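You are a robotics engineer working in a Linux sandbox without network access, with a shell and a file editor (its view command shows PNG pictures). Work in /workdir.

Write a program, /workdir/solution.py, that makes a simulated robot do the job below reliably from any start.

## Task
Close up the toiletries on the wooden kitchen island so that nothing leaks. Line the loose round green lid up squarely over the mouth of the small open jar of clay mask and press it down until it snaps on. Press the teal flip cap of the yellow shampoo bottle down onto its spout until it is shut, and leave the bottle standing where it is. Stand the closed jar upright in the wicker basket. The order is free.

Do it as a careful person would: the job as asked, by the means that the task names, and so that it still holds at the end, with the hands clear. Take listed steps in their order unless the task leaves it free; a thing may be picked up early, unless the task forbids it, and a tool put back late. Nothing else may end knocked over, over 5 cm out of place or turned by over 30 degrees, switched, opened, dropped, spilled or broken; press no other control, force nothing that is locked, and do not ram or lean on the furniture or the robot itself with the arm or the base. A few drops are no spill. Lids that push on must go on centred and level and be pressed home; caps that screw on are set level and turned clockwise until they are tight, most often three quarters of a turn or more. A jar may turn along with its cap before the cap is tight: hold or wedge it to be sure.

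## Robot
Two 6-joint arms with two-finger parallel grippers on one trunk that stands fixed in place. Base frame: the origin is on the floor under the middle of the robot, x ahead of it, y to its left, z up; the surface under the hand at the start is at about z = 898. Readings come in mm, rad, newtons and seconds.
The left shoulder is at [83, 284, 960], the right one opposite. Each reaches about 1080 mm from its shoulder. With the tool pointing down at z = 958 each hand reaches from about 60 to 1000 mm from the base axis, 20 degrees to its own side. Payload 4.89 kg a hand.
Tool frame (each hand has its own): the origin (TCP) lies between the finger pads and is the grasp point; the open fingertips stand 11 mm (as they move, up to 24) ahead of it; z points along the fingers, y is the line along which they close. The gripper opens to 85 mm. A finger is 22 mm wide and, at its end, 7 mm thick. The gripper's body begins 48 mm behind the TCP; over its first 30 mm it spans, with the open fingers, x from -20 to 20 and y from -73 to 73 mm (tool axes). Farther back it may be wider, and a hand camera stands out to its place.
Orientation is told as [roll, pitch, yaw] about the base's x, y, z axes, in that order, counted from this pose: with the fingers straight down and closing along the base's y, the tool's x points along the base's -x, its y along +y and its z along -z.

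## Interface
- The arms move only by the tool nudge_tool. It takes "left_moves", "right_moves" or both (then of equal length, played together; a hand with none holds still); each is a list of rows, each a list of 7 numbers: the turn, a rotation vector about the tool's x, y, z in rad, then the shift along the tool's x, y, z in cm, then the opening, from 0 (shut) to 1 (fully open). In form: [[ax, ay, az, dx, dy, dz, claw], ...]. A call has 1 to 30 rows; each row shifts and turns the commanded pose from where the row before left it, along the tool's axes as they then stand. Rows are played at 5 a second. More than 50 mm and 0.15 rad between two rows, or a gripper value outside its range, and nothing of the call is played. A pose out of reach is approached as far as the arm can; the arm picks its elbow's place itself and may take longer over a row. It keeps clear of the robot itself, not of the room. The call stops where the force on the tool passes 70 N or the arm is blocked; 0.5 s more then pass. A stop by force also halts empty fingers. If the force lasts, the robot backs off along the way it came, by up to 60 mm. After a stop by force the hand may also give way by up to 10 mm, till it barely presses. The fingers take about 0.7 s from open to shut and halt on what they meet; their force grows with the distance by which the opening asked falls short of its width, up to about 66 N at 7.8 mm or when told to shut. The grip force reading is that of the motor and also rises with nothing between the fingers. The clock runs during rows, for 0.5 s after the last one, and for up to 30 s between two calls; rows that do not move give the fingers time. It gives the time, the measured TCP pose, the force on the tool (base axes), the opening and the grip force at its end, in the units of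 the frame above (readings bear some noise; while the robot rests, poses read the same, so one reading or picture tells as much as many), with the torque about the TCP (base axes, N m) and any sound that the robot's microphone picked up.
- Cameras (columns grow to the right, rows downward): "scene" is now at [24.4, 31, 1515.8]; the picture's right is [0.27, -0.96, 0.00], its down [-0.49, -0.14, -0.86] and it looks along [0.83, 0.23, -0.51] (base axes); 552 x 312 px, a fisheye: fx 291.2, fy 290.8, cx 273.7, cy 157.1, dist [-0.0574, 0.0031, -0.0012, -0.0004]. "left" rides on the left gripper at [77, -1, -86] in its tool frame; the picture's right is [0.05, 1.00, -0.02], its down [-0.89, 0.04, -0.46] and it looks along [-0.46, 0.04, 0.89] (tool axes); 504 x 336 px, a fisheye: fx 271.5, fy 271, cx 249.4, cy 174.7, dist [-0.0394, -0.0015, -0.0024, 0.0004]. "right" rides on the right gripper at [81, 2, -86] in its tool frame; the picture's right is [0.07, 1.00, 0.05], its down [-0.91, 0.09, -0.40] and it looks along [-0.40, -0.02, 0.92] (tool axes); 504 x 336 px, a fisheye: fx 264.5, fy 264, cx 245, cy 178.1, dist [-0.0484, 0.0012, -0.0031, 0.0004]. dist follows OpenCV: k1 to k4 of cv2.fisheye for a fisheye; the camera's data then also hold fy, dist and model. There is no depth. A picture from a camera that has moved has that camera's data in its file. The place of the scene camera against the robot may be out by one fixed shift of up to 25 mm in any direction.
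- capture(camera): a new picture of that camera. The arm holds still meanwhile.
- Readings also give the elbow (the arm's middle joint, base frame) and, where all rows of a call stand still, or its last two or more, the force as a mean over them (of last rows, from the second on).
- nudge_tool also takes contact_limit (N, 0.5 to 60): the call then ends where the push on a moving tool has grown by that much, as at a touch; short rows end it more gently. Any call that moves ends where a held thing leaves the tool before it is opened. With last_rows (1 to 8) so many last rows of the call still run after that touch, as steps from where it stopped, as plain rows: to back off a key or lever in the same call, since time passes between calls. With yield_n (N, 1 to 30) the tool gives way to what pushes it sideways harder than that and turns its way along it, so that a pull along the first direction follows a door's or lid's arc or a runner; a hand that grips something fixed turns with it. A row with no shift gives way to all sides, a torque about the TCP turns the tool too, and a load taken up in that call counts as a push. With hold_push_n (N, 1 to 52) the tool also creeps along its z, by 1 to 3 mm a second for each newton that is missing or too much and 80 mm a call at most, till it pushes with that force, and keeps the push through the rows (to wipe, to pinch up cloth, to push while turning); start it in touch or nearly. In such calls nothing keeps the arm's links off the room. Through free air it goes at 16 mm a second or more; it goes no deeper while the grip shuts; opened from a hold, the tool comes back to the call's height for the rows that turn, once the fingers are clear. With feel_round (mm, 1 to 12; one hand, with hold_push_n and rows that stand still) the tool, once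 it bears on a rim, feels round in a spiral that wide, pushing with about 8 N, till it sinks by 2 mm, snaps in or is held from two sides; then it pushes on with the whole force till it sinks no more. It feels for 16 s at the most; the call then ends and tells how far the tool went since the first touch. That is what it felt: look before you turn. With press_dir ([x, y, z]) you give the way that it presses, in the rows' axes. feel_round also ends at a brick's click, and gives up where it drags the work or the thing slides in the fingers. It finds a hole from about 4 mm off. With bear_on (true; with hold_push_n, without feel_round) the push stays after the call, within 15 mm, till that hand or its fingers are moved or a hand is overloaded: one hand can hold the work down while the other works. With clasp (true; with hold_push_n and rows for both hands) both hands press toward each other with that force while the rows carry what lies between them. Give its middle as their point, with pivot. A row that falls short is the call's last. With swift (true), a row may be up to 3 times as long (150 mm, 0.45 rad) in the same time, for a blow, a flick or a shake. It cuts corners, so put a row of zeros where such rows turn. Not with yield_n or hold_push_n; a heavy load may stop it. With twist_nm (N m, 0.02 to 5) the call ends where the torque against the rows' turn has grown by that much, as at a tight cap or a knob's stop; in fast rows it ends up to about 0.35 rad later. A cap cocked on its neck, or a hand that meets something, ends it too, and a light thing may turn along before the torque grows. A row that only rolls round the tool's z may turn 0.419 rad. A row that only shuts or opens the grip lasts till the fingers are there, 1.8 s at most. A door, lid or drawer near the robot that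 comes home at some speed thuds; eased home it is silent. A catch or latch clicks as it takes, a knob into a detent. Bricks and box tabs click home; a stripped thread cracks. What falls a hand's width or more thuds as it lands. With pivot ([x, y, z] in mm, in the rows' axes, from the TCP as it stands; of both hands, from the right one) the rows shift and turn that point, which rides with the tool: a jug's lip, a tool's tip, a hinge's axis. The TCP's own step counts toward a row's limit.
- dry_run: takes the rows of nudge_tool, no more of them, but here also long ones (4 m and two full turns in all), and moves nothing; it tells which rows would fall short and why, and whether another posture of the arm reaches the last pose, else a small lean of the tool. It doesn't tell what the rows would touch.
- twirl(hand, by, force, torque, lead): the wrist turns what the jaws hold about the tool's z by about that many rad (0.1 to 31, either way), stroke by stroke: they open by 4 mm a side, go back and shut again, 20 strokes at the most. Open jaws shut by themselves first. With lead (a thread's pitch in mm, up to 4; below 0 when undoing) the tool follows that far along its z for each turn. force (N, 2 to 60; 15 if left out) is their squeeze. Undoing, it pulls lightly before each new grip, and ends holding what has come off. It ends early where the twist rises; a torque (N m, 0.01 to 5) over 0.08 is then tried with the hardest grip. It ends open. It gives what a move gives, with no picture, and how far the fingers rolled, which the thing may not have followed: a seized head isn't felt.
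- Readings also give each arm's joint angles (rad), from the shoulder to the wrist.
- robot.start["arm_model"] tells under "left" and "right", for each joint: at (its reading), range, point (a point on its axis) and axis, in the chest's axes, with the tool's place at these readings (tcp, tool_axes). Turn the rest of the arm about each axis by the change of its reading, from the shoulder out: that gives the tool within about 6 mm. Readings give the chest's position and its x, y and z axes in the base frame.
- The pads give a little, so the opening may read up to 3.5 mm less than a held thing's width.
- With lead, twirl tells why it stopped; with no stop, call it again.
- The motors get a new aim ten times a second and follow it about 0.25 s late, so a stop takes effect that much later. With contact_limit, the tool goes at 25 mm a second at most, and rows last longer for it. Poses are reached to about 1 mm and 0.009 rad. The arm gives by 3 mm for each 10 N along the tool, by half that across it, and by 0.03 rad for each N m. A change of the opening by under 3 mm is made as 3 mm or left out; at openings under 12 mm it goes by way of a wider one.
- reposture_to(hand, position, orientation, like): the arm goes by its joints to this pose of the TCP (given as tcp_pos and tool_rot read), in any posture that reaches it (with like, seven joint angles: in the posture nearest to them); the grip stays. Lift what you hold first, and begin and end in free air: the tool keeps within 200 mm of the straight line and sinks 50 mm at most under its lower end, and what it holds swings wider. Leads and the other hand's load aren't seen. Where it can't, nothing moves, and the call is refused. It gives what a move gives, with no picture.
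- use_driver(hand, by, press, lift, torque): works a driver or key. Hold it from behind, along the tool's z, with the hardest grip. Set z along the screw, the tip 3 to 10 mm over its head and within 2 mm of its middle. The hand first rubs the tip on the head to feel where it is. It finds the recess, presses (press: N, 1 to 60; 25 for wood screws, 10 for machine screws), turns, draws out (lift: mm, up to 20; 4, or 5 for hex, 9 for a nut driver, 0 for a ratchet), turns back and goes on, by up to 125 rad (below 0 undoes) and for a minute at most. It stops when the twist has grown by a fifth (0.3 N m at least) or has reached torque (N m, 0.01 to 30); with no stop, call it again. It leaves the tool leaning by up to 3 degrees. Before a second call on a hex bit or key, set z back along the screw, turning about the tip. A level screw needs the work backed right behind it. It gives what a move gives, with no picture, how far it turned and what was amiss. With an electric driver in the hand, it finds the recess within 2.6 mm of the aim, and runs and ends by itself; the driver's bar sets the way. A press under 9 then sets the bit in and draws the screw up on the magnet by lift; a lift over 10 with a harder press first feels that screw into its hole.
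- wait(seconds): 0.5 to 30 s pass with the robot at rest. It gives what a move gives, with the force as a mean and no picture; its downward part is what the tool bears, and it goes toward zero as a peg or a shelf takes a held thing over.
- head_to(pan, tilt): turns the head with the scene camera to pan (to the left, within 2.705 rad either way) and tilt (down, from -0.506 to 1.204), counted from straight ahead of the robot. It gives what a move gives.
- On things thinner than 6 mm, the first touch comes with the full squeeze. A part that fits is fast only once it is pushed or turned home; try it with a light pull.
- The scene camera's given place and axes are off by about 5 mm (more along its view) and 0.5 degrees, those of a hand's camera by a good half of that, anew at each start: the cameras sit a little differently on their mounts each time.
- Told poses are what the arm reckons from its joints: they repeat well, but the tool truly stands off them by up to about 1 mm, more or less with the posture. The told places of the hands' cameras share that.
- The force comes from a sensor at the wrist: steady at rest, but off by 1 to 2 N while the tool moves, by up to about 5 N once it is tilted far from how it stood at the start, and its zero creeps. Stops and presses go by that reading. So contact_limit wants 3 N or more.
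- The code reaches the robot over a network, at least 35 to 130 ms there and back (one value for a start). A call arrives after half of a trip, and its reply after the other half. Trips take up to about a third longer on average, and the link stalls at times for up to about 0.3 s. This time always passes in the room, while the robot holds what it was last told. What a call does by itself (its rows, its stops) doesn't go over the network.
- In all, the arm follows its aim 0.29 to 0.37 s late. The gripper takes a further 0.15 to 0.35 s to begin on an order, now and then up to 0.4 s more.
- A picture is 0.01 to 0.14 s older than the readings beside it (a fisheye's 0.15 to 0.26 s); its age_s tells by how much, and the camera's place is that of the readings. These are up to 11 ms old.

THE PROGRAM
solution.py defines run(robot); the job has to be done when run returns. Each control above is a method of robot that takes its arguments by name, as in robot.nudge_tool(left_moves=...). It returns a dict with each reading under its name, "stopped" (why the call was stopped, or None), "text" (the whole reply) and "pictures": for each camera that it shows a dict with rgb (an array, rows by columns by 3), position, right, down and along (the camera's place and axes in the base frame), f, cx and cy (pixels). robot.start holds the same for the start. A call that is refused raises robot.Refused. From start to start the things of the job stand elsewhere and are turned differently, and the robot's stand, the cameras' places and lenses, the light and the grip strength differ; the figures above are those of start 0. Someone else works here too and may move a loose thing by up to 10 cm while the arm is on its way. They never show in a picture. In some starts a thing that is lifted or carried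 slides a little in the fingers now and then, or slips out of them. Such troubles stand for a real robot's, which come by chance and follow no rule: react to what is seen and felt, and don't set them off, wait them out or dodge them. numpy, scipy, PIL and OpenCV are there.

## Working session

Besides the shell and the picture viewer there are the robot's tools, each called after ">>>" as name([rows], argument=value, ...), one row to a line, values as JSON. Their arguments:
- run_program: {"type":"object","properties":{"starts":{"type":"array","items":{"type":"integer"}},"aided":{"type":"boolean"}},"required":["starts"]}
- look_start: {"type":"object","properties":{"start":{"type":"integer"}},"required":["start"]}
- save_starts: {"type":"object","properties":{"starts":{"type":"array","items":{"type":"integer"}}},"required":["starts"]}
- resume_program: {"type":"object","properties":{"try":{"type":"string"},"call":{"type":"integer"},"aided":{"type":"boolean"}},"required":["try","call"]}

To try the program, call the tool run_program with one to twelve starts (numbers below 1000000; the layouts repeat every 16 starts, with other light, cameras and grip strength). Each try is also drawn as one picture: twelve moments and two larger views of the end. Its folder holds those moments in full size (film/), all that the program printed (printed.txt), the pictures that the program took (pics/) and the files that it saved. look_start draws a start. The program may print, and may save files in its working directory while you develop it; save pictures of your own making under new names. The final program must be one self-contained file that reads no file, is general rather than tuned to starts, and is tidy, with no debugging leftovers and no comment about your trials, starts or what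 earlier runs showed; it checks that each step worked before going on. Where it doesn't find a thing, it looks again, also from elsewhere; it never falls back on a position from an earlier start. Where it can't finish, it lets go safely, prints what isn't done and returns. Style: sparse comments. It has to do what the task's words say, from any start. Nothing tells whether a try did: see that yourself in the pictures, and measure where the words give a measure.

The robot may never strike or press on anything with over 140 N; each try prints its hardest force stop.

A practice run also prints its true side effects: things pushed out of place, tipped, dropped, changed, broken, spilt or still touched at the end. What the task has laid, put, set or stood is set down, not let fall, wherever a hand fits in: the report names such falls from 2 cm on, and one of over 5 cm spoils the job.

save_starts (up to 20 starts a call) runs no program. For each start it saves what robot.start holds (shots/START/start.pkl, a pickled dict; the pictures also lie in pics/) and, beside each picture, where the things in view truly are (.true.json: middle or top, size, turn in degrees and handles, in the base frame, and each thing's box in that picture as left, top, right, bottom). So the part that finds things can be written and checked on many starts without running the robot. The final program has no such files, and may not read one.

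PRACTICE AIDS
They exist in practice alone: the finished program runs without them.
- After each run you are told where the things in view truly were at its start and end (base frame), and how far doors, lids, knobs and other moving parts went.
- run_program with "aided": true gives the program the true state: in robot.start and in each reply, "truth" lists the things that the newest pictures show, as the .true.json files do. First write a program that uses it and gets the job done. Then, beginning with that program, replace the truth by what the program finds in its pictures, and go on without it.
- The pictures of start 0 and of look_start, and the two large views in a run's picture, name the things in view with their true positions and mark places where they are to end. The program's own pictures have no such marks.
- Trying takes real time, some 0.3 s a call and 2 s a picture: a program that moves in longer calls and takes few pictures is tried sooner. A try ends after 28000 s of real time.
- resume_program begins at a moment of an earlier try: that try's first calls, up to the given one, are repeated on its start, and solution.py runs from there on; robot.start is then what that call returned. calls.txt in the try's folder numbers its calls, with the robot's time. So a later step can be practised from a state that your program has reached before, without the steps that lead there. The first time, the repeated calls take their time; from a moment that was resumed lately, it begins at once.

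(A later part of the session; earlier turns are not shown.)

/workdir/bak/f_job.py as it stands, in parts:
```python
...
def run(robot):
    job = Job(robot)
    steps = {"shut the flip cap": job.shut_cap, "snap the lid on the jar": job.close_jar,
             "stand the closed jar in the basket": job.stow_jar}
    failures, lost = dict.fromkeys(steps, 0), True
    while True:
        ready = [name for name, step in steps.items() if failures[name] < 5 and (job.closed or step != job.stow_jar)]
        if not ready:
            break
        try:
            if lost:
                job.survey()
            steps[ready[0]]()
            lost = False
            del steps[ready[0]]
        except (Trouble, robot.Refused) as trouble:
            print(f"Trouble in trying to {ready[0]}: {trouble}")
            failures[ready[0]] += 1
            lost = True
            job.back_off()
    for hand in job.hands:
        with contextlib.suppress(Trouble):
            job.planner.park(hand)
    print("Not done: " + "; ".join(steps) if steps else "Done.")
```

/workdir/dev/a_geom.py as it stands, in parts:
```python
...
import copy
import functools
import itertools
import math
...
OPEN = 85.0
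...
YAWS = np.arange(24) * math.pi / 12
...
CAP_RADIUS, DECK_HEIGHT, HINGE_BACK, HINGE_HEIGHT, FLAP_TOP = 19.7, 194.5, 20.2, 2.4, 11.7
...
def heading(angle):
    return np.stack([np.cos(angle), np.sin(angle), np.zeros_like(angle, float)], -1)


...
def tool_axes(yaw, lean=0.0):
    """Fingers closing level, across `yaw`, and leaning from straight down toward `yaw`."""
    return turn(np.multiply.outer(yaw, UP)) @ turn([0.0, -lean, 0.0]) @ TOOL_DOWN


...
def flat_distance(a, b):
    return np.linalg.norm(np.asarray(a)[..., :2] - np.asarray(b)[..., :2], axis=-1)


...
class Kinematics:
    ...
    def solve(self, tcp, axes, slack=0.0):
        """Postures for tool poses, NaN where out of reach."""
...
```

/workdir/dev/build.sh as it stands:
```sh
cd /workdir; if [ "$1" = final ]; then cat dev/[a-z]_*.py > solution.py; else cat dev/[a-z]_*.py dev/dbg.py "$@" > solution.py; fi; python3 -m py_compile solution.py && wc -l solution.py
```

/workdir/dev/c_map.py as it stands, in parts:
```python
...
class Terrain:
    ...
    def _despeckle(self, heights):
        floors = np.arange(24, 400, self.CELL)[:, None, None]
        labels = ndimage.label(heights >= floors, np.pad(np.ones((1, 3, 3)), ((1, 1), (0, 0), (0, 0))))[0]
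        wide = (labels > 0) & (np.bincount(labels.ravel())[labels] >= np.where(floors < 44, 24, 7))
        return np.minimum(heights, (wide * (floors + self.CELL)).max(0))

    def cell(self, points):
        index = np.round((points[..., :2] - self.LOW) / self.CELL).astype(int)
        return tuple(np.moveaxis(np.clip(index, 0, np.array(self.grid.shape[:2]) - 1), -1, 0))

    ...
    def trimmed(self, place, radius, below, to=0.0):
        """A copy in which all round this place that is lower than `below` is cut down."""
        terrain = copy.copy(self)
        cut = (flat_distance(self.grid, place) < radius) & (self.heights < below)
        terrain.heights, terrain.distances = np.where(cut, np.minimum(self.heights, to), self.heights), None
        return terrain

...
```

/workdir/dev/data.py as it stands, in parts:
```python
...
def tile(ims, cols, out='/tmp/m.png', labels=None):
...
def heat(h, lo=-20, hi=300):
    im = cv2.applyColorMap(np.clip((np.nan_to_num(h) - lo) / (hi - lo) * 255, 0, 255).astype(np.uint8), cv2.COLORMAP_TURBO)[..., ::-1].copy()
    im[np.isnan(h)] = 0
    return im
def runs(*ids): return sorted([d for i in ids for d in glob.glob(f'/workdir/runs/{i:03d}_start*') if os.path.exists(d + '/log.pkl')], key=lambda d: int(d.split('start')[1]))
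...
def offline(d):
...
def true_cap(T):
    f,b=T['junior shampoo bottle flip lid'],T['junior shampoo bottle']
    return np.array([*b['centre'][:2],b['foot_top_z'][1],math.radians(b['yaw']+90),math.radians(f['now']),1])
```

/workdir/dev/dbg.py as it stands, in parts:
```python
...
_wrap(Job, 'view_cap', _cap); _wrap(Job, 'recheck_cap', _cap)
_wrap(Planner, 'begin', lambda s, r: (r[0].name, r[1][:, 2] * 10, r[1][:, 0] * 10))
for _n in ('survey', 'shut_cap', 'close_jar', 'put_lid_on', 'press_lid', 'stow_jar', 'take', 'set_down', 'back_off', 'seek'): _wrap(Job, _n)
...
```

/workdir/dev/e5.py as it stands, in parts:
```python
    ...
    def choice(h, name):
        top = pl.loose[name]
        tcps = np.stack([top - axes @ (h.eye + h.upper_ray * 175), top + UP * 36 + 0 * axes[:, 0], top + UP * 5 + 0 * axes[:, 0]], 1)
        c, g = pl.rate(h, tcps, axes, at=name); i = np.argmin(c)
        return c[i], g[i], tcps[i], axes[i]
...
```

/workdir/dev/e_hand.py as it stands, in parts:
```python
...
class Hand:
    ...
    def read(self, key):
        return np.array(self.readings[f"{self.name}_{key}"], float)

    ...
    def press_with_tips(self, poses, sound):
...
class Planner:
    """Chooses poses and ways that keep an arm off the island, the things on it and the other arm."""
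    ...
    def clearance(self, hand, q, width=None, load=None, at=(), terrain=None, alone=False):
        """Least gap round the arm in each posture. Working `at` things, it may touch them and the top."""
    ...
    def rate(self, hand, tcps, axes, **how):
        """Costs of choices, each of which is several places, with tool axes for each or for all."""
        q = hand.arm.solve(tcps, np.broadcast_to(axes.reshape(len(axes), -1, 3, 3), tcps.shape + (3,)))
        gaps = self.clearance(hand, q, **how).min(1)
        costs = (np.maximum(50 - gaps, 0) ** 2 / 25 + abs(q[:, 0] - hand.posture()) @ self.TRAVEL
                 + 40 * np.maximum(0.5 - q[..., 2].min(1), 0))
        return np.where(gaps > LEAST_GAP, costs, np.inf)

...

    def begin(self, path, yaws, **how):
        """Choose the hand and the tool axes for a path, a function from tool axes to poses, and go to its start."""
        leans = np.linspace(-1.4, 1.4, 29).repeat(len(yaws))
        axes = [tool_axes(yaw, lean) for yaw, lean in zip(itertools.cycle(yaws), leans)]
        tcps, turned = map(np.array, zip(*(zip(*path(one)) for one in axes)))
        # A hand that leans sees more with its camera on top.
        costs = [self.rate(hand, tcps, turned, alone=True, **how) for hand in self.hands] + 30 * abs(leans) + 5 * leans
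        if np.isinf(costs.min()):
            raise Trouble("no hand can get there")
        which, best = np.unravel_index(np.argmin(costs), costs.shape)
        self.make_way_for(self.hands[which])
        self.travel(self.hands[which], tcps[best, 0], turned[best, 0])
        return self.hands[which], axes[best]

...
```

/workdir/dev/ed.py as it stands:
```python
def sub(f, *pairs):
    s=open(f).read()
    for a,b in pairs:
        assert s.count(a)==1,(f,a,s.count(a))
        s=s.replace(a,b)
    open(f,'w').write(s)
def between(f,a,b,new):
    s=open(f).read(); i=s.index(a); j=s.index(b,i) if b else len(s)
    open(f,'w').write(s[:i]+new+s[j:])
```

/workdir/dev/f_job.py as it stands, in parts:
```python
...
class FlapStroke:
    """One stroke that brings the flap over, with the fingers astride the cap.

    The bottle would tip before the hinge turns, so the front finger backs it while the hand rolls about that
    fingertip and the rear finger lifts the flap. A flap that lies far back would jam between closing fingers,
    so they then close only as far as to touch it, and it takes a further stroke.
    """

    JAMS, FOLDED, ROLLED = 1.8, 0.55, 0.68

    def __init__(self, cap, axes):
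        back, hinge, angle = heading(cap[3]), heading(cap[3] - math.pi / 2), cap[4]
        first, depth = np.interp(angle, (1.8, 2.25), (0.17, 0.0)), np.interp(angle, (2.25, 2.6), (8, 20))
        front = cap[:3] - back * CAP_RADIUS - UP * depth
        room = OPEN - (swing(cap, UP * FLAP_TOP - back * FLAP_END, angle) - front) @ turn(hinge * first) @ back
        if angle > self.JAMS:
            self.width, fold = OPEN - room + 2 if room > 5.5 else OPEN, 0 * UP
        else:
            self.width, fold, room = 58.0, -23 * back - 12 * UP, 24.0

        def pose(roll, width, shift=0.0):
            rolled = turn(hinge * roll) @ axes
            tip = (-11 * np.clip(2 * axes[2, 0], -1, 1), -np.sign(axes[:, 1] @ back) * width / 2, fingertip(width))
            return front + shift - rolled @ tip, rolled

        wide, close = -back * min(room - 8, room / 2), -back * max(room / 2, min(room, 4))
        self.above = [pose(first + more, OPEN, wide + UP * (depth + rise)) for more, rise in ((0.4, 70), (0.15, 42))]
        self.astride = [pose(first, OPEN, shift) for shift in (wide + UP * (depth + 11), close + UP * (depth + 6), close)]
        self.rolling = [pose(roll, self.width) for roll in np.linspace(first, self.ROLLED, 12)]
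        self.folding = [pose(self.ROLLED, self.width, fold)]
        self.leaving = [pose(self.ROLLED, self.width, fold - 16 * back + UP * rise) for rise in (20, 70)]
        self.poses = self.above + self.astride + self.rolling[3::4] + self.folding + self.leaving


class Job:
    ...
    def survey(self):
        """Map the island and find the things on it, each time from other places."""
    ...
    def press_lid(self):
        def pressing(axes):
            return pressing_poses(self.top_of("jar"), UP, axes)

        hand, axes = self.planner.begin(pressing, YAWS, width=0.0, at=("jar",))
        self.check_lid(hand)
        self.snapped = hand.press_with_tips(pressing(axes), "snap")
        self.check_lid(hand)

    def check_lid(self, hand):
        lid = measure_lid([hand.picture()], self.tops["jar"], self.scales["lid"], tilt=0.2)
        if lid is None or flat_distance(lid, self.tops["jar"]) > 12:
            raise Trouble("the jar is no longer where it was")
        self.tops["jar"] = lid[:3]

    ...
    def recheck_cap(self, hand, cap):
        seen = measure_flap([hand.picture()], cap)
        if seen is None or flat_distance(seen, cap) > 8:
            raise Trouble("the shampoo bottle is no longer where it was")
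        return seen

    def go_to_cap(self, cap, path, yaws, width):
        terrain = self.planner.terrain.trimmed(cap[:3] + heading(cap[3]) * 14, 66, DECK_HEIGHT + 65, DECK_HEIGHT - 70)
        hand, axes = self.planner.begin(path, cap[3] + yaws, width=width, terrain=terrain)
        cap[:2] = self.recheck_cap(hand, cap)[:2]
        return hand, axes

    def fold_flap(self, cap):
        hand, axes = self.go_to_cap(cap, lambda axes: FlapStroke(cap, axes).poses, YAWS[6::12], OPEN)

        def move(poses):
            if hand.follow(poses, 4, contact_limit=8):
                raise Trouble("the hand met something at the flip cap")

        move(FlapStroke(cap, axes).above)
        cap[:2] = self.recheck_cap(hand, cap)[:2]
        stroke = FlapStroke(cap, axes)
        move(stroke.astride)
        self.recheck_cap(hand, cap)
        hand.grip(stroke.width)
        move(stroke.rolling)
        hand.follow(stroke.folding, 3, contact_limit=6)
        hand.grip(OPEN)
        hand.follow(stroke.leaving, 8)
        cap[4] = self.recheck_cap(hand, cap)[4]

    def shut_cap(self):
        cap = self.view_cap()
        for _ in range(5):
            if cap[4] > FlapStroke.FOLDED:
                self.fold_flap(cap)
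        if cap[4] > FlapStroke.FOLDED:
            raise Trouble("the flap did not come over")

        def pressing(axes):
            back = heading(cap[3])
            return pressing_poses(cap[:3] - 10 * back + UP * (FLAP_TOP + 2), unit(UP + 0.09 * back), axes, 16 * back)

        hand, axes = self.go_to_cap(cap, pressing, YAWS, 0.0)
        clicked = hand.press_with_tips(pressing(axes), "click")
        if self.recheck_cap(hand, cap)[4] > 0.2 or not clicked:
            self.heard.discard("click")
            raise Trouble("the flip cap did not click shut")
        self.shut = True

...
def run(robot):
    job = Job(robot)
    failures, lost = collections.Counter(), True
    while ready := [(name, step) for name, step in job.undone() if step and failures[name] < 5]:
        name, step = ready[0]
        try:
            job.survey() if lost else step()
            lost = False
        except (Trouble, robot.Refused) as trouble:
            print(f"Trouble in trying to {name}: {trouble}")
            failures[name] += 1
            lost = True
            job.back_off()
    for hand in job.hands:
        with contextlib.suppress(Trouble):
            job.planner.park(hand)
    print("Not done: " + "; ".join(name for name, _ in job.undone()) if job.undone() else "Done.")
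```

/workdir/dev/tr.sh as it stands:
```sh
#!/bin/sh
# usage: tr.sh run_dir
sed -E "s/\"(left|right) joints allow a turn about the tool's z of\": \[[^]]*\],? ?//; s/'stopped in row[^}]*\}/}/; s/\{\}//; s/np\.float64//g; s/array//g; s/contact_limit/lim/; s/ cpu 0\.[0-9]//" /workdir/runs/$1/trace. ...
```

```bash
cd /workdir && cat > /tmp/e.py <<'E'
exec(open('/workdir/dev/ed.py').read())
sub('/workdir/dev/e_hand.py',
('''    def begin(self, path, yaws, **how):
        """Choose the hand and the tool axes for a path, a function from tool axes to poses, and go to its start."""
        leans = np.linspace(-1.4, 1.4, 29).repeat(len(yaws))
        axes = [tool_axes(yaw, lean) for yaw, lean in zip(itertools.cycle(yaws), leans)]
        tcps, turned = map(np.array, zip(*(zip(*path(one)) for one in axes)))
        # A hand that leans sees more with its camera on top.
        costs = [self.rate(hand, tcps, turned, alone=True, **how) for hand in self.hands] + 30 * abs(leans) + 5 * leans
''','''    def begin(self, path, yaws, *options, **how):
        """Go to the start of the best path, a function of the tool's axes and the options: the hand and its choice."""
        leaning = np.concatenate([tool_axes(yaws, lean) for lean in np.linspace(-1.4, 1.4, 57)])
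        choices = list(itertools.product(leaning, *options))
        tcps, axes = map(np.array, zip(*(zip(*path(*choice)) for choice in choices)))
        # An upright hand is best; one that leans sees more with its camera on top.
        lean, roll = np.arcsin(axes[:, :, 2, :2]).mean(1).T
        extra = 33 * abs(lean) - 5 * lean + 300 * abs(roll)
        costs = [self.rate(hand, tcps, axes, alone=True, **how) for hand in self.hands] + extra
'''),
('''turned[best, 0])
        return self.hands[which], axes[best]''','''axes[best, 0])
        return self.hands[which], choices[best]'''))
sub('/workdir/dev/f_job.py',
('''    JAMS, FOLDED, ROLLED = 1.8, 0.55, 0.68

    def __init__(self, cap, axes):
''','''    JAMS, FOLDED, ROLLED = 1.8, 0.55, 0.68
    HEAD_STARTS = (0.0, 0.07, 0.14)

    def __init__(self, cap, axes, head_start):
'''),
('''        first, depth = np.interp(angle, (1.8, 2.25), (0.17, 0.0)), np.interp(angle, (2.25, 2.6), (8, 20))
''','''        first = np.interp(angle, (1.8, 2.25, 2.6), (0.17 + head_start, head_start, 0))
        depth = np.interp(angle, (2.25, 2.6), (8, 20))
'''),
("if angle > self.JAMS:","if angle + head_start > self.JAMS:"),
('''        hand, axes = self.planner.begin(pressing, YAWS, width=0.0, at=("jar",))
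        self.check_lid(hand)
        self.snapped = hand.press_with_tips(pressing(axes), "snap")''','''        hand, choice = self.planner.begin(pressing, YAWS, width=0.0, at=("jar",))
        self.check_lid(hand)
        self.snapped = hand.press_with_tips(pressing(*choice), "snap")'''),
('''    def go_to_cap(self, cap, path, yaws, width):''','''    def go_to_cap(self, cap, width, path, yaws, *options):'''),
('''        hand, axes = self.planner.begin(path, cap[3] + yaws, width=width, terrain=terrain)
        cap[:2] = self.recheck_cap(hand, cap)[:2]
        return hand, axes''','''        hand, choice = self.planner.begin(path, cap[3] + yaws, *options, width=width, terrain=terrain)
        cap[:2] = self.recheck_cap(hand, cap)[:2]
        return hand, choice'''),
('''        hand, axes = self.go_to_cap(cap, lambda axes: FlapStroke(cap, axes).poses, YAWS[6::12], OPEN)
''','''        hand, choice = self.go_to_cap(cap, OPEN, lambda *choice: FlapStroke(cap, *choice).poses,
                                      YAWS[6::12], FlapStroke.HEAD_STARTS)
'''),
("move(FlapStroke(cap, axes).above)","move(FlapStroke(cap, *choice).above)"),
("stroke = FlapStroke(cap, axes)","stroke = FlapStroke(cap, *choice)"),
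('''        hand, axes = self.go_to_cap(cap, pressing, YAWS, 0.0)
        clicked = hand.press_with_tips(pressing(axes), "click")''','''        hand, choice = self.go_to_cap(cap, 0.0, pressing, YAWS)
        clicked = hand.press_with_tips(pressing(*choice), "click")'''),
('''            job.survey() if lost else step()
            lost = False
''','''            if lost:
                job.survey()
            else:
                step()
            lost = False
'''))
sub('/workdir/dev/dbg.py',("(r[0].name, r[1][:, 2] * 10, r[1][:, 0] * 10)","(r[0].name, r[1][0][:, 2] * 10, r[1][0][:, 0] * 10, r[1][1:])"))
E
python3 /tmp/e.py; cat > dev/plan.py <<'E'
exec(open('/workdir/dev/data.py').read())
Planner.travel=lambda *a:None; Planner.make_way_for=lambda *a:None
for d in runs(12,10,17)+[x for x in runs(7) if x.endswith('t14')]:
    job,vs,T=offline(d); cap=true_cap(T); out=[]; t=time.process_time()
    terrain=job.planner.terrain.trimmed(cap[:3]+heading(cap[3])*14,66,DECK_HEIGHT+65,DECK_HEIGHT-70)
    for a in (cap[4],1.85,1.6):
        cap[4]=a
        try:
            h,ch=job.planner.begin(lambda *x:FlapStroke(cap,*x).poses,cap[3]+YAWS[6::12],FlapStroke.HEAD_STARTS,width=OPEN,terrain=terrain)
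            P=FlapStroke(cap,*ch).poses; q=h.arm.solve(np.array([p for p,_ in P]),np.array([r for _,r in P]))
            out.append(f"{h.name[0]} {-math.asin(ch[0][2,0]):+.2f} {ch[1]} gap {job.planner.clearance(h,q,width=OPEN,terrain=terrain,alone=True).min():.0f} elb {q[:,2].min():.2f}")
        except Trouble: out.append('NONE')
    print(d[-7:],out,round(time.process_time()-t,1))
E
python3 dev/plan.py
```

```text
_start0 ['l -0.00 0.0 gap 58 elb 0.62', 'l -0.00 0.0 gap 58 elb 0.65', 'l -0.00 0.0 gap 55 elb 0.69'] 0.5
_start6 ['l -0.15 0.0 gap 12 elb 1.09', 'l -0.00 0.0 gap 20 elb 1.33', 'l -0.00 0.0 gap 22 elb 1.35'] 0.5
_start6 ['l -0.15 0.0 gap 12 elb 1.09', 'l -0.00 0.0 gap 20 elb 1.33', 'l -0.00 0.0 gap 23 elb 1.35'] 0.5
start11 ['l -0.00 0.0 gap 55 elb 1.38', 'l -0.00 0.0 gap 56 elb 1.47', 'l -0.00 0.0 gap 54 elb 1.49'] 0.5
start17 ['l -0.60 0.0 gap 60 elb 0.57', 'l -0.55 0.0 gap 60 elb 0.57', 'l -0.50 0.0 gap 57 elb 0.50'] 0.5
start18 ['l -0.45 0.0 gap 56 elb 0.51', 'l -0.45 0.0 gap 56 elb 0.51', 'l -0.45 0.0 gap 53 elb 0.55'] 0.4
start19 ['l -0.50 0.0 gap 56 elb 0.50', 'l -0.40 0.0 gap 56 elb 0.56', 'l -0.35 0.0 gap 55 elb 0.51'] 0.4
start20 ['l -0.25 0.0 gap 44 elb 0.49', 'l -0.20 0.0 gap 48 elb 0.55', 'l -0.15 0.0 gap 42 elb 0.46'] 0.5
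start20 ['l -0.25 0.0 gap 44 elb 0.49', 'l -0.20 0.0 gap 51 elb 0.55', 'l -0.15 0.0 gap 42 elb 0.46'] 0.5
start21 ['l -0.50 0.0 gap 46 elb 0.53', 'l -0.40 0.0 gap 49 elb 0.49', 'l -0.40 0.0 gap 28 elb 0.52'] 0.5
start21 ['l -0.85 0.0 gap 41 elb 1.00', 'l -0.90 0.0 gap 35 elb 1.10', 'l -1.40 0.0 gap 21 elb 1.24'] 0.5
start23 ['l -0.40 0.0 gap 45 elb 0.54', 'l -0.25 0.0 gap 56 elb 0.51', 'l -0.25 0.0 gap 54 elb 0.55'] 0.5
start24 ['l -0.55 0.0 gap 59 elb 0.57', 'l -0.45 0.0 gap 60 elb 0.50', 'l -0.45 0.0 gap 58 elb 0.52'] 0.5
start25 ['l -0.40 0.0 gap 61 elb 0.49', 'l -0.35 0.0 gap 60 elb 0.50', 'l -0.35 0.0 gap 56 elb 0.52'] 0.5
start25 ['l -0.40 0.0 gap 55 elb 0.49', 'l -0.35 0.0 gap 55 elb 0.50', 'l -0.35 0.0 gap 51 elb 0.52'] 0.5
start26 ['l -0.45 0.07 gap 26 elb 0.32', 'l -0.45 0.07 gap 26 elb 0.29', 'l -0.40 0.14 gap 21 elb 0.30'] 0.5
start26 ['l -0.45 0.07 gap 26 elb 0.32', 'l -0.45 0.07 gap 27 elb 0.29', 'l -0.40 0.14 gap 21 elb 0.30'] 0.5
start28 ['l -0.00 0.0 gap 60 elb 0.97', 'l -0.00 0.0 gap 60 elb 0.97', 'l -0.00 0.0 gap 55 elb 0.98'] 0.5
start29 ['l -1.10 0.0 gap 56 elb 0.51', 'l -1.00 0.0 gap 61 elb 0.52', 'l -0.95 0.0 gap 59 elb 0.49'] 0.5
start29 ['l -1.10 0.0 gap 55 elb 0.51', 'l -1.00 0.0 gap 60 elb 0.52', 'l -0.95 0.0 gap 58 elb 0.49'] 0.4
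start14 ['l -0.20 0.0 gap 82 elb 0.49', 'l -0.20 0.0 gap 82 elb 0.48', 'l -0.20 0.0 gap 81 elb 0.52'] 0.5
```

```bash
cd /workdir && cat > /tmp/b.py <<'E'
exec(open('/workdir/dev/data.py').read())
ims=[]
for d in ('017_start21','012_start21','017_start6','012_start23'):
    job,vs,T=offline('/workdir/runs/'+d); cap=true_cap(T)
    terrain=job.planner.terrain.trimmed(cap[:3]+heading(cap[3])*14,66,DECK_HEIGHT+65,DECK_HEIGHT-70)
    for ter in (job.planner.terrain,terrain):
        i,j=ter.cell(cap[:3]); h=ter.heights[i-22:i+22,j-22:j+22]
        ims.append(cv2.resize(heat(h,-20,350),None,fx=6,fy=6,interpolation=cv2.INTER_NEAREST)[::-1,::-1])
    print(d,[(k,t['centre'],t['size']) for k,t in T.items() if 'centre' in t and 'size' in t and flat_distance(t['centre'],cap)<250])
tile(ims,4)
E
python3 /tmp/b.py
```

```text
017_start21 [('clay mask jar', [710.0, 116.0, 921.0], [64.0, 64.0, 49.0]), ('junior shampoo bottle', [882.0, 32.0, 994.0], [76.0, 44.0, 195.0]), ('diced tomatoes can', [988.0, 1.0, 952.0], [75.0, 75.0, 110.0])]
012_start21 [('clay mask jar', [710.0, 116.0, 921.0], [64.0, 64.0, 49.0]), ('junior shampoo bottle', [882.0, 32.0, 994.0], [76.0, 44.0, 195.0]), ('diced tomatoes can', [988.0, 1.0, 952.0], [75.0, 75.0, 110.0])]
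017_start6 [('clay mask jar', [585.0, 203.0, 916.0], [64.0, 64.0, 49.0]), ('peach soda can', [792.0, 279.0, 953.0], [66.0, 66.0, 122.0]), ('junior shampoo bottle', [701.0, 364.0, 989.0], [76.0, 44.0, 195.0])]
012_start23 [('clay mask jar', [838.0, 124.0, 934.0], [64.0, 64.0, 49.0]), ('junior shampoo bottle', [893.0, 195.0, 1007.0], [76.0, 44.0, 195.0])]
```

View /tmp/m.png

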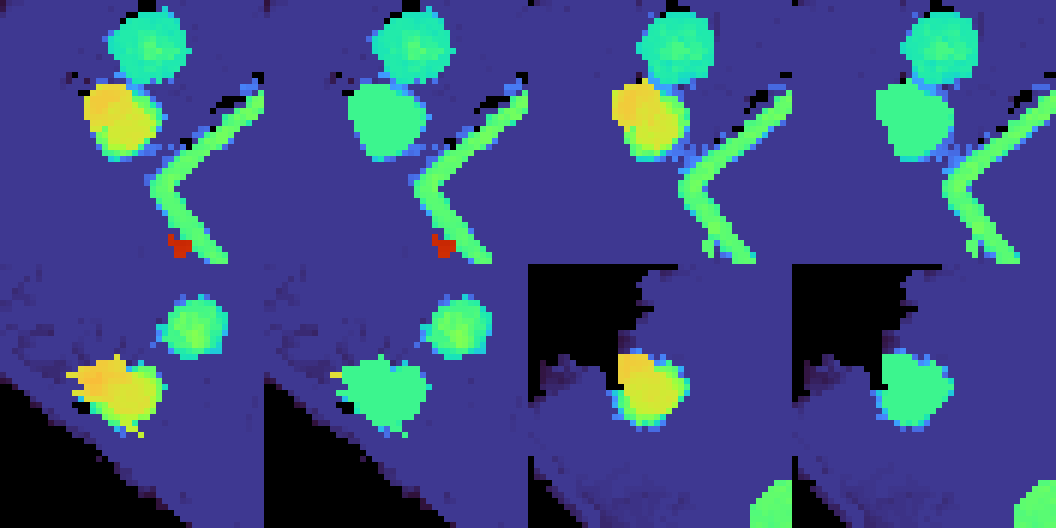

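```bash
cd /workdir && cat > /tmp/e.py <<'E'
exec(open('/workdir/dev/ed.py').read())
sub('/workdir/dev/c_map.py',
("np.where(floors < 44, 24, 7)","np.where(floors < 44, 24, 9)"),
('''        terrain.heights, terrain.distances = np.where(cut, np.minimum(self.heights, to), self.heights), None
''','''        terrain.heights = self._despeckle(np.where(cut, np.minimum(self.heights, to), self.heights))
        terrain.distances = None
'''))
sub('/workdir/dev/a_geom.py',("import functools\n",""))
E
python3 /tmp/e.py; grep -n functools dev/[a-z]_*.py; sh dev/build.sh; mkdir -p bak/v018; cp dev/[a-z]_*.py bak/v018
```

```text
1448 solution.py
```

>>> run_program(starts=[42,37,36,45,32,33,34,35,38,39,46,47], aided=true)

```text
start 42: the program ran to its end; ended at 991 s after 527 calls; force stops 0; side effects: none; picture: runs/018_start42/film.png
truly, at the start (base frame, mm): clay mask jar middle [624.0, -181.0, 921.0], turned 176.0 degrees; junior shampoo bottle flip lid middle [947.0, 61.0, 1112.0], turned to 103.3 degrees (shut 0.0, open 150.0); cart basket top [1020.0, -274.0, 902.0], turned 49.0 degrees; lid middle [602.0, -45.0, 901.0], turned -54.0 degrees
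truly, at the end (base frame, mm): clay mask jar middle [992.0, -223.0, 927.0], turned -168.0 degrees; junior shampoo bottle flip lid middle [924.0, 42.0, 1098.0], turned to 5.3 degrees (shut 0.0, open 150.0); cart basket top [1020.0, -274.0, 902.0], turned 49.0 degrees
truly, parts that move: junior shampoo bottle flip lid turns from 0 (shut) to 150 (open) degrees: 103.3 at the start, 5.1 to 103.3 on the way, 5.3 at the end; left island basket slides from 0 (shut) to 240 (open) mm: 0 at the start, 0 to 0 on the way, 0 at the end; right island basket slides from 0 (shut) to 240 (open) mm: 0 at the start, 0 to 0 on the way, 0 at the end
Trouble in trying to shut the flip cap: the flip cap did not click shut
Trouble in trying to shut the flip cap: the flip cap did not click shut
Trouble in trying to shut the flip cap: the flip cap did not click shut
Trouble in trying to shut the flip cap: the flip cap did not click shut
Trouble in trying to shut the flip cap: the flip cap did not click shut
Not done: shut the flip cap

start 37: the program ran to its end; ended at 455 s after 255 calls; force stops 0; side effects: none; picture: runs/018_start37/film.png
truly, at the start (base frame, mm): clay mask jar middle [710.0, 116.0, 921.0], turned 6.0 degrees; junior shampoo bottle flip lid middle [912.0, 59.0, 1101.0], turned to 146.3 degrees (shut 0.0, open 150.0); cart basket top [802.0, -231.0, 903.0], turned -141.0 degrees; lid middle [558.0, -60.0, 902.0], turned -45.0 degrees
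truly, at the end (base frame, mm): clay mask jar middle [824.0, -248.0, 927.0], turned 5.0 degrees; junior shampoo bottle flip lid middle [882.0, 32.0, 1097.0], turned to -0.0 degrees (shut 0.0, open 150.0); cart basket top [802.0, -231.0, 903.0], turned -141.0 degrees
truly, parts that move: junior shampoo bottle flip lid turns from 0 (shut) to 150 (open) degrees: 146.3 at the start, -0 to 146.3 on the way, -0 at the end; left island basket slides from 0 (shut) to 240 (open) mm: 0 at the start, 0 to 0 on the way, 0 at the end; right island basket slides from 0 (shut) to 240 (open) mm: 0 at the start, 0 to 0 on the way, 0 at the end
Trouble in trying to shut the flip cap: the flip cap did not click shut
Done.

start 36: the program ran to its end; ended at 341 s after 190 calls; force stops 0; side effects: none; picture: runs/018_start36/film.png
truly, at the start (base frame, mm): clay mask jar middle [653.0, -119.0, 917.0], turned -74.0 degrees; junior shampoo bottle flip lid middle [856.0, 63.0, 1101.0], turned to 131.2 degrees (shut 0.0, open 150.0); cart basket top [912.0, -259.0, 899.0], turned 120.0 degrees; spaghetti box middle [676.0, 113.0, 1023.0], turned -115.0 degrees; lid middle [530.0, -87.0, 897.0], turned -46.0 degrees
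truly, at the end (base frame, mm): clay mask jar middle [847.0, -272.0, 923.0], turned -149.0 degrees; junior shampoo bottle flip lid middle [827.0, 39.0, 1093.0], turned to -0.0 degrees (shut 0.0, open 150.0); cart basket top [912.0, -259.0, 899.0], turned 120.0 degrees
truly, parts that move: junior shampoo bottle flip lid turns from 0 (shut) to 150 (open) degrees: 131.2 at the start, -0 to 131.2 on the way, -0 at the end; left island basket slides from 0 (shut) to 240 (open) mm: 0 at the start, 0 to 0 on the way, 0 at the end; right island basket slides from 0 (shut) to 240 (open) mm: 0 at the start, 0 to 0 on the way, 0 at the end
Done.

start 45: the program ran to its end; ended at 350 s after 191 calls; force stops 0; side effects: none; picture: runs/018_start45/film.png
truly, at the start (base frame, mm): clay mask jar middle [723.0, -13.0, 925.0], turned -12.0 degrees; junior shampoo bottle flip lid middle [982.0, -46.0, 1107.0], turned to 139.2 degrees (shut 0.0, open 150.0)
truly, at the end (base frame, mm): clay mask jar middle [847.0, -464.0, 931.0], turned -72.0 degrees; junior shampoo bottle flip lid middle [951.0, -70.0, 1100.0], turned to -0.0 degrees (shut 0.0, open 150.0); cart basket top [908.0, -431.0, 906.0], turned 139.0 degrees
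truly, parts that move: junior shampoo bottle flip lid turns from 0 (shut) to 150 (open) degrees: 139.2 at the start, -0 to 139.2 on the way, -0 at the end; left island basket slides from 0 (shut) to 240 (open) mm: 0 at the start, 0 to 0 on the way, 0 at the end; right island basket slides from 0 (shut) to 240 (open) mm: 0 at the start, 0 to 0 on the way, 0 at the end
Done.

start 32: the program ran to its end; ended at 645 s after 401 calls; force stops 0; side effects: shampoo bottle tipped; shampoo bottle on the floor; shampoo bottle was pushed out of place; picture: runs/018_start32/film.png
truly, at the start (base frame, mm): clay mask jar middle [736.0, 425.0, 922.0], turned -27.0 degrees; junior shampoo bottle flip lid middle [875.0, 423.0, 1112.0], turned to 110.0 degrees (shut 0.0, open 150.0); lid middle [540.0, 51.0, 903.0], turned -35.0 degrees
truly, at the end (base frame, mm): 
truly, parts that move: junior shampoo bottle flip lid turns from 0 (shut) to 150 (open) degrees: 110 at the start, 4.5 to 110 on the way, 4.5 at the end; left island basket slides from 0 (shut) to 240 (open) mm: 0 at the start, 0 to 0 on the way, 0 at the end; right island basket slides from 0 (shut) to 240 (open) mm: 0 at the start, 0 to 0 on the way, 0 at the end
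Trouble in trying to shut the flip cap: the shampoo bottle is no longer where it was
Trouble in trying to shut the flip cap: the flip cap is not in sight
Trouble in trying to shut the flip cap: the flip cap is not in sight
Trouble in trying to shut the flip cap: the flip cap is not in sight
Trouble in trying to shut the flip cap: the flip cap is not in sight
Not done: shut the flip cap

start 33: the program ran to its end; ended at 549 s after 304 calls; force stops 0; side effects: none; picture: runs/018_start33/film.png
truly, at the start (base frame, mm): clay mask jar middle [581.0, -213.0, 931.0], turned 61.0 degrees; junior shampoo bottle flip lid middle [910.0, 16.0, 1116.0], turned to 129.9 degrees (shut 0.0, open 150.0); cart basket top [842.0, -405.0, 912.0], turned -148.0 degrees; lid middle [567.0, -104.0, 911.0], turned -49.0 degrees
truly, at the end (base frame, mm): clay mask jar middle [824.0, -368.0, 937.0], turned 120.0 degrees; junior shampoo bottle flip lid middle [882.0, -10.0, 1107.0], turned to -0.0 degrees (shut 0.0, open 150.0); cart basket top [842.0, -405.0, 912.0], turned -148.0 degrees
truly, parts that move: junior shampoo bottle flip lid turns from 0 (shut) to 150 (open) degrees: 129.9 at the start, -0 to 129.9 on the way, -0 at the end; left island basket slides from 0 (shut) to 240 (open) mm: 0 at the start, 0 to 0 on the way, 0 at the end; right island basket slides from 0 (shut) to 240 (open) mm: 0 at the start, 0 to 0 on the way, 0 at the end
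Trouble in trying to shut the flip cap: the flip cap did not click shut
Trouble in trying to shut the flip cap: the flip cap did not click shut
Done.

start 34: the program ran to its end; ended at 423 s after 238 calls; force stops 0; side effects: none; picture: runs/018_start34/film.png
truly, at the start (base frame, mm): clay mask jar middle [720.0, 40.0, 932.0], turned 52.0 degrees; junior shampoo bottle flip lid middle [965.0, 238.0, 1122.0], turned to 106.6 degrees (shut 0.0, open 150.0); cart basket top [930.0, -261.0, 913.0], turned -142.0 degrees; lid middle [584.0, -41.0, 912.0], turned -46.0 degrees
truly, at the end (base frame, mm): clay mask jar middle [871.0, -248.0, 938.0], turned 6.0 degrees; junior shampoo bottle flip lid middle [941.0, 218.0, 1107.0], turned to -0.0 degrees (shut 0.0, open 150.0)
truly, parts that move: junior shampoo bottle flip lid turns from 0 (shut) to 150 (open) degrees: 106.6 at the start, -0 to 106.6 on the way, -0 at the end; left island basket slides from 0 (shut) to 240 (open) mm: 0 at the start, 0 to 0 on the way, 0 at the end; right island basket slides from 0 (shut) to 240 (open) mm: 0 at the start, 0 to 0 on the way, 0 at the end
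Trouble in trying to shut the flip cap: the flip cap did not click shut
Done.

start 35: the program ran to its end; ended at 780 s after 451 calls; force stops 0; side effects: cream jar/cap was dropped, not set down; picture: runs/018_start35/film.png
truly, at the start (base frame, mm): clay mask jar middle [815.0, 282.0, 919.0], turned 177.0 degrees; junior shampoo bottle flip lid middle [968.0, 288.0, 1104.0], turned to 129.7 degrees (shut 0.0, open 150.0); lid middle [570.0, -45.0, 899.0], turned -47.0 degrees
truly, at the end (base frame, mm): clay mask jar middle [992.0, -177.0, 925.0], turned 177.0 degrees; junior shampoo bottle flip lid middle [941.0, 263.0, 1095.0], turned to 0.0 degrees (shut 0.0, open 150.0)
truly, parts that move: junior shampoo bottle flip lid turns from 0 (shut) to 150 (open) degrees: 129.7 at the start, 0 to 129.7 on the way, 0 at the end; left island basket slides from 0 (shut) to 240 (open) mm: 0 at the start, 0 to 0 on the way, 0 at the end; right island basket slides from 0 (shut) to 240 (open) mm: 0 at the start, 0 to 0 on the way, 0 at the end; mixer head turns from 0 (shut) to 30 (open) degrees: -0 at the start, -0 to -0 on the way, -0 at the end
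Trouble in trying to shut the flip cap: the flip cap did not click shut
Trouble in trying to shut the flip cap: the flip cap did not click shut
Trouble in trying to snap the lid on the jar: the arm was stopped on its way: stopped in row 6 (left hand): the held thing left the tool; the commanded pose is now the measured one
Trouble in trying to snap the lid on the jar: the arm was stopped on its way: stopped in row 10 (left hand): the held thing left the tool; the commanded pose is now the measured one
Done.

start 38: the program ran to its end; ended at 342 s after 187 calls; force stops 0; side effects: none; picture: runs/018_start38/film.png
truly, at the start (base frame, mm): clay mask jar middle [585.0, 203.0, 916.0], turned 109.0 degrees; junior shampoo bottle flip lid middle [727.0, 395.0, 1095.0], turned to 148.3 degrees (shut 0.0, open 150.0); lid middle [580.0, 82.0, 897.0], turned -33.0 degrees
truly, at the end (base frame, mm): clay mask jar middle [968.0, -81.0, 922.0], turned 140.0 degrees; junior shampoo bottle flip lid middle [702.0, 363.0, 1092.0], turned to -0.0 degrees (shut 0.0, open 150.0)
truly, parts that move: junior shampoo bottle flip lid turns from 0 (shut) to 150 (open) degrees: 148.3 at the start, -0 to 148.3 on the way, -0 at the end; left island basket slides from 0 (shut) to 240 (open) mm: 0 at the start, 0 to 0 on the way, 0 at the end; right island basket slides from 0 (shut) to 240 (open) mm: 0 at the start, 0 to 0 on the way, 0 at the end
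Done.

start 39: the program ran to its end; ended at 591 s after 328 calls; force stops 0; side effects: none; picture: runs/018_start39/film.png
truly, at the start (base frame, mm): clay mask jar middle [838.0, 124.0, 934.0], turned 86.0 degrees; junior shampoo bottle flip lid middle [924.0, 222.0, 1113.0], turned to 148.0 degrees (shut 0.0, open 150.0); lid middle [532.0, -78.0, 914.0], turned -45.0 degrees
truly, at the end (base frame, mm): clay mask jar middle [920.0, -273.0, 940.0], turned 71.0 degrees; junior shampoo bottle flip lid middle [893.0, 195.0, 1109.0], turned to -0.0 degrees (shut 0.0, open 150.0)
truly, parts that move: junior shampoo bottle flip lid turns from 0 (shut) to 150 (open) degrees: 148 at the start, -0 to 148 on the way, -0 at the end; left island basket slides from 0 (shut) to 240 (open) mm: 0 at the start, 0 to 0 on the way, 0 at the end; right island basket slides from 0 (shut) to 240 (open) mm: 0 at the start, 0 to 0 on the way, 0 at the end
Trouble in trying to shut the flip cap: the flip cap did not click shut
Trouble in trying to shut the flip cap: the flip cap did not click shut
Done.

start 46: the program ran to its end; ended at 420 s after 235 calls; force stops 0; side effects: none; picture: runs/018_start46/film.png
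truly, at the start (base frame, mm): clay mask jar middle [670.0, 180.0, 931.0], turned -163.0 degrees; junior shampoo bottle flip lid middle [930.0, 346.0, 1121.0], turned to 104.9 degrees (shut 0.0, open 150.0); cart basket top [991.0, -124.0, 912.0], turned 47.0 degrees; lid middle [584.0, -3.0, 911.0], turned -41.0 degrees; chickpeas can middle [648.0, -212.0, 961.0], turned -58.0 degrees
truly, at the end (base frame, mm): clay mask jar middle [920.0, -104.0, 937.0], turned -148.0 degrees; junior shampoo bottle flip lid middle [910.0, 323.0, 1106.0], turned to -0.0 degrees (shut 0.0, open 150.0)
truly, parts that move: junior shampoo bottle flip lid turns from 0 (shut) to 150 (open) degrees: 104.9 at the start, -0 to 104.9 on the way, -0 at the end; left island basket slides from 0 (shut) to 240 (open) mm: 0 at the start, 0 to 0 on the way, 0 at the end; right island basket slides from 0 (shut) to 240 (open) mm: 0 at the start, 0 to 0 on the way, 0 at the end
Trouble in trying to shut the flip cap: the flip cap did not click shut
Done.

start 47: the program ran to its end; ended at 437 s after 250 calls; force stops 0; side effects: none; picture: runs/018_start47/film.png
truly, at the start (base frame, mm): clay mask jar middle [525.0, 93.0, 932.0], turned 58.0 degrees; junior shampoo bottle flip lid middle [782.0, 293.0, 1113.0], turned to 138.9 degrees (shut 0.0, open 150.0); lid middle [590.0, -14.0, 912.0], turned -44.0 degrees
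truly, at the end (base frame, mm): clay mask jar middle [920.0, 66.0, 937.0], turned 103.0 degrees; junior shampoo bottle flip lid middle [756.0, 264.0, 1107.0], turned to -0.0 degrees (shut 0.0, open 150.0); cart basket top [977.0, 58.0, 913.0], turned -90.0 degrees
truly, parts that move: junior shampoo bottle flip lid turns from 0 (shut) to 150 (open) degrees: 138.9 at the start, -0 to 138.9 on the way, -0 at the end; left island basket slides from 0 (shut) to 240 (open) mm: 0 at the start, 0 to 0 on the way, 0 at the end; right island basket slides from 0 (shut) to 240 (open) mm: 0 at the start, 0 to 0 on the way, 0 at the end
Trouble in trying to stand the closed jar in the basket: there is no room to set the jar down
Done.
```

```bash
cd /workdir && cat > dev/press.sh <<'E'
#!/bin/sh
sh /workdir/dev/tr.sh $1 | awk '/>> begin/{buf="";on=1} on{buf=buf "\n" $0} /shut_cap/{if(on)print buf; on=0}' | sed -E 's/lid\[[^]]*\] t[0-9]+ //; s/jar\[[^]]*\] t[0-9]+ //; s/stopped in //; s/ \((left|right) hand\)//; s/9999+[0-9]*//;s/0000+[0-9]*//' | cut -c1-150
E
echo 32; sh dev/press.sh 018_start32; echo 42;  sh dev/press.sh 018_start42 | head -40; echo 34; sh dev/press.sh 018_start34
```

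```text
32

  >> begin ('left', ([ 2. ,  1.4, -9.7]), ([8. , 5.5, 2.5]), ())
81 pic 22 bot[855.0, 398.0, 995.0] t0 flap[871.0, 418.0, 1114.0] t92.1
  >> recheck_cap (([ 854.8,  398.2, 1091.3]), ([49.5, 89.1]), (1.006))
82 t132 l 1  [ 861.2  407.5 1201.2] F [-0.7 -0.7  0.5] w 0.0  
83 t134 l 9 {'lim': 6} [ 861.2  406.9 1162.8] F [-0.4 -0.4  0.3] w 0.0  
84 t136 l 18 {'lim': 6} [ 859.   404.5 1159. ] F [-0.6 -0.7  1.1] w 0.0  row 6: touch
85 t139 l 17 {'lim': 12.0} [ 859.3  405.  1158.9] F [-0.5 -0.4  1.8] w 0.0  row 9: touch
86 t145 l 27 {'lim': 23.3} [ 858.1  404.5 1130.1] F [-0.5  0.1  0.4] w 0.0 {'heard': 'thud'} 
87 t147 l 5  [ 858.6  404.4 1200.5] F [-0.8 -1.   0.9] w 0.0  
88 t149 l 1  [ 858.6  404.4 1200.7] F [-0.6 -1.   0.8] w 84.8  
90 pic 23 flap[1133.0, 601.0, 19.0] t4.5
  !! recheck_cap the shampoo bottle is no longer where it was
  !! shut_cap the shampoo bottle is no longer where it was
42

  >> begin ('left', ([ 6.7,  1.3, -7.3]), ([7.2, 1.4, 6.8]), ())
101 pic 26 bot[925.0, 42.0, 994.0] t0 flap[927.0, 44.0, 1104.0] t21.3
  >> recheck_cap (([ 924.4,   42.2, 1092.5]), ([41.1, 17.3]), (0.998))
102 t182 l 1  [ 920.1   47.5 1201.3] F [-0.2 -0.1 -0.8] w 0.0  
103 t185 l 9 {'lim': 6} [ 920.3   48.3 1164. ] F [-0.2 -0.2 -0.5] w 0.0  
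104 t189 l 19 {'lim': 6} [ 907.7   38.1 1131.7] F [ 0.6  0.1 -0.4] w 0.0  
105 t192 l 17 {'lim': 12.0} [ 906.7   37.8 1129.6] F [-0.1  0.   1.3] w 0.0  row 13: touch
106 t197 l 27 {'lim': 22.3} [ 906.4   37.9 1129.5] F [-0.3 -0.5  2.8] w 0.0  row 18: touch
107 t202 l 29 {'lim': 32.8} [ 906.1   37.9 1129.3] F [-1.   0.7  3.4] w 0.0  row 22: touch
108 t207 l 29 {'lim': 44.2} [ 904.4   37.2 1128.8] F [-0.6  0.6  4.6] w 0.0  row 22: touch
109 t212 l 29 {'lim': 55.0} [ 902.3   37.8 1127.6] F [0.  0.  5.4] w 0.0  row 23: touch
110 t214 l 5  [ 903.2   37.6 1198.8] F [-0.3  0.1 -1.1] w 0.0  
111 t215 l 1  [ 903.2   37.6 1198.8] F [-0.3  0.1 -1.1] w 84.8  
113 pic 27 bot[925.0, 42.0, 994.0] t0 flap[925.0, 42.0, 1098.0] t5.3
  >> recheck_cap (([ 924. ,   41.9, 1092.6]), ([41.1,  0.8]), (0.998))
  !! shut_cap the flip cap did not click shut

  >> begin ('right', ([ 5.4,  5.7, -6.2]), ([4.3, 4.5, 7.8]), ())
176 pic 46 bot[925.0, 42.0, 994.0] t0 flap[925.0, 42.0, 1098.0] t5.3
  >> recheck_cap (([ 925.3,   42.1, 1093. ]), ([1.6, 0. ]), (0.992))
177 t325 r 1  [ 927.6   28.1 1200.8] F [-1.9 -1.3  0.7] w 0.0  
178 t328 r 9 {'lim': 6} [ 927.8   29.7 1162.3] F [-1.8 -1.2  0.9] w 0.0  
179 t332 r 18 {'lim': 6} [ 911.9   29.  1129.6] F [-1.8 -0.8  0.8] w 0.0  
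180 t335 r 17 {'lim': 12.0} [ 911.3   28.  1127.7] F [-1.7 -0.2  3.5] w 0.0  row 13: touch
181 t339 r 26 {'lim': 21.3} [ 910.6   28.1 1127.8] F [-0.8 -0.9  3.8] w 0.0  row 17: touch
182 t344 r 30 {'lim': 33.0} [ 910.    27.1 1127.3] F [-1.6 -0.9  4.6] w 0.0  row 22: touch
183 t349 r 29 {'lim': 44.1} [ 907.2   25.7 1126.6] F [-1.6 -0.9  5.6] w 0.0  row 21: touch
184 t354 r 30 {'lim': 55.1} [ 903.9   23.2 1125.5] F [-1.8 -1.   7. ] w 0.0  row 23: touch
185 t356 r 5  [ 904.7   23.4 1197.1] F [-1.9 -0.8  0.4] w 0.0  
186 t357 r 1  [ 904.4   23.2 1200.3] F [-1.9 -1.   0.2] w 0.0  
187 t359 r 1  [ 904.4   23.2 1200.3] F [-2.3 -0.8  0.6] w 85.3  
189 pic 47 bot[924.0, 42.0, 994.0] t0 flap[925.0, 42.0, 1098.0] t5.3
  >> recheck_cap (([ 924.4,   41.3, 1092.9]), ([1.6, 0. ]), (0.992))
  !! shut_cap the flip cap did not click shut

  >> begin ('right', ([ 5.4,  5.6, -6.2]), ([4.3, 4.5, 7.8]), ())
252 pic 66 bot[924.0, 42.0, 994.0] t0 flap[925.0, 42.0, 1098.0] t5.3
  >> recheck_cap (([ 925.4,   41.7, 1093.5]), ([0.9, 0. ]), (0.993))
253 t473 r 1  [ 924.9   29.6 1199.5] F [-1.2 -0.9  1.1] w 0.0  
34

  >> begin ('left', ([ 4.6, -3.3, -8.3]), ([ 6.7, -4.8,  5.6]), ())
81 pic 22 bot[942.0, 219.0, 1005.0] t0 flap[960.0, 234.0, 1124.0] t87.5
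  >> recheck_cap (([ 942. ,  220.1, 1100.1]), ([39.7, 85. ]), (0.998))
82 t126 l 1  [ 946.5  231.8 1209.5] F [-1.8 -1.1 -0.8] w 0.0  
83 t129 l 9 {'lim': 6} [ 946.9  231.7 1171.2] F [-2.  -1.5 -1.5] w 0.0  
84 t133 l 18 {'lim': 6} [ 935.2  222.7 1140.1] F [-1.2 -1.1 -0.8] w 0.0  
85 t137 l 17 {'lim': 12.0} [ 934.2  223.6 1123. ] F [-1.4 -0.7 -0.8] w 0.0  
86 t139 l 6  [ 934.3  223.1 1209.1] F [-1.5 -1.  -1. ] w 0.0  
87 t141 l 1  [ 934.3  222.9 1209.3] F [-2.1 -1.5 -1.2] w 85.1  
89 pic 23 bot[942.0, 219.0, 1005.0] t0 flap[947.0, 223.0, 1119.0] t37.8
  >> recheck_cap (([ 941.7,  219.5, 1099.8]), ([39.3, 32.1]), (0.998))
  !! shut_cap the flip cap did not click shut

  >> begin ('left', ([ 4.6, -3.2, -8.3]), ([ 6.8, -4.7,  5.6]), ())
165 pic 46 bot[942.0, 219.0, 1005.0] t0 flap[943.0, 220.0, 1114.0] t18.6
  >> recheck_cap (([ 941.7,  219.3, 1100.1]), ([39.9, 18.5]), (0.984))
166 t267 l 1  [ 946.9  231.4 1209.6] F [-1.1 -0.9 -1. ] w 0.0  
167 t270 l 9 {'lim': 6} [ 947.1  231.  1171.7] F [-1.1 -1.4 -0.4] w 0.0  
168 t274 l 18 {'lim': 6} [ 934.4  220.3 1140.1] F [-1.8 -0.8 -0.4] w 0.0  
169 t277 l 17 {'lim': 12.0} [ 933.4  221.7 1136.7] F [-0.7 -1.4 -0.3] w 0.0 {'heard': 'click'} row 14: touch
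170 t279 l 5  [ 933.4  221.6 1209.9] F [-1.7 -1.2 -1.2] w 0.0  
171 t280 l 1  [ 933.7  221.6 1209.4] F [-1.3 -1.3 -1.1] w 85.1  
173 pic 47 bot[942.0, 219.0, 1005.0] t0 flap[941.0, 218.0, 1107.0] t-0.0
  >> recheck_cap (([ 941.4,  219.1, 1100. ]), ([39.9,  5.5]), (0.984))
  >> shut_cap None cpu 3.9
```

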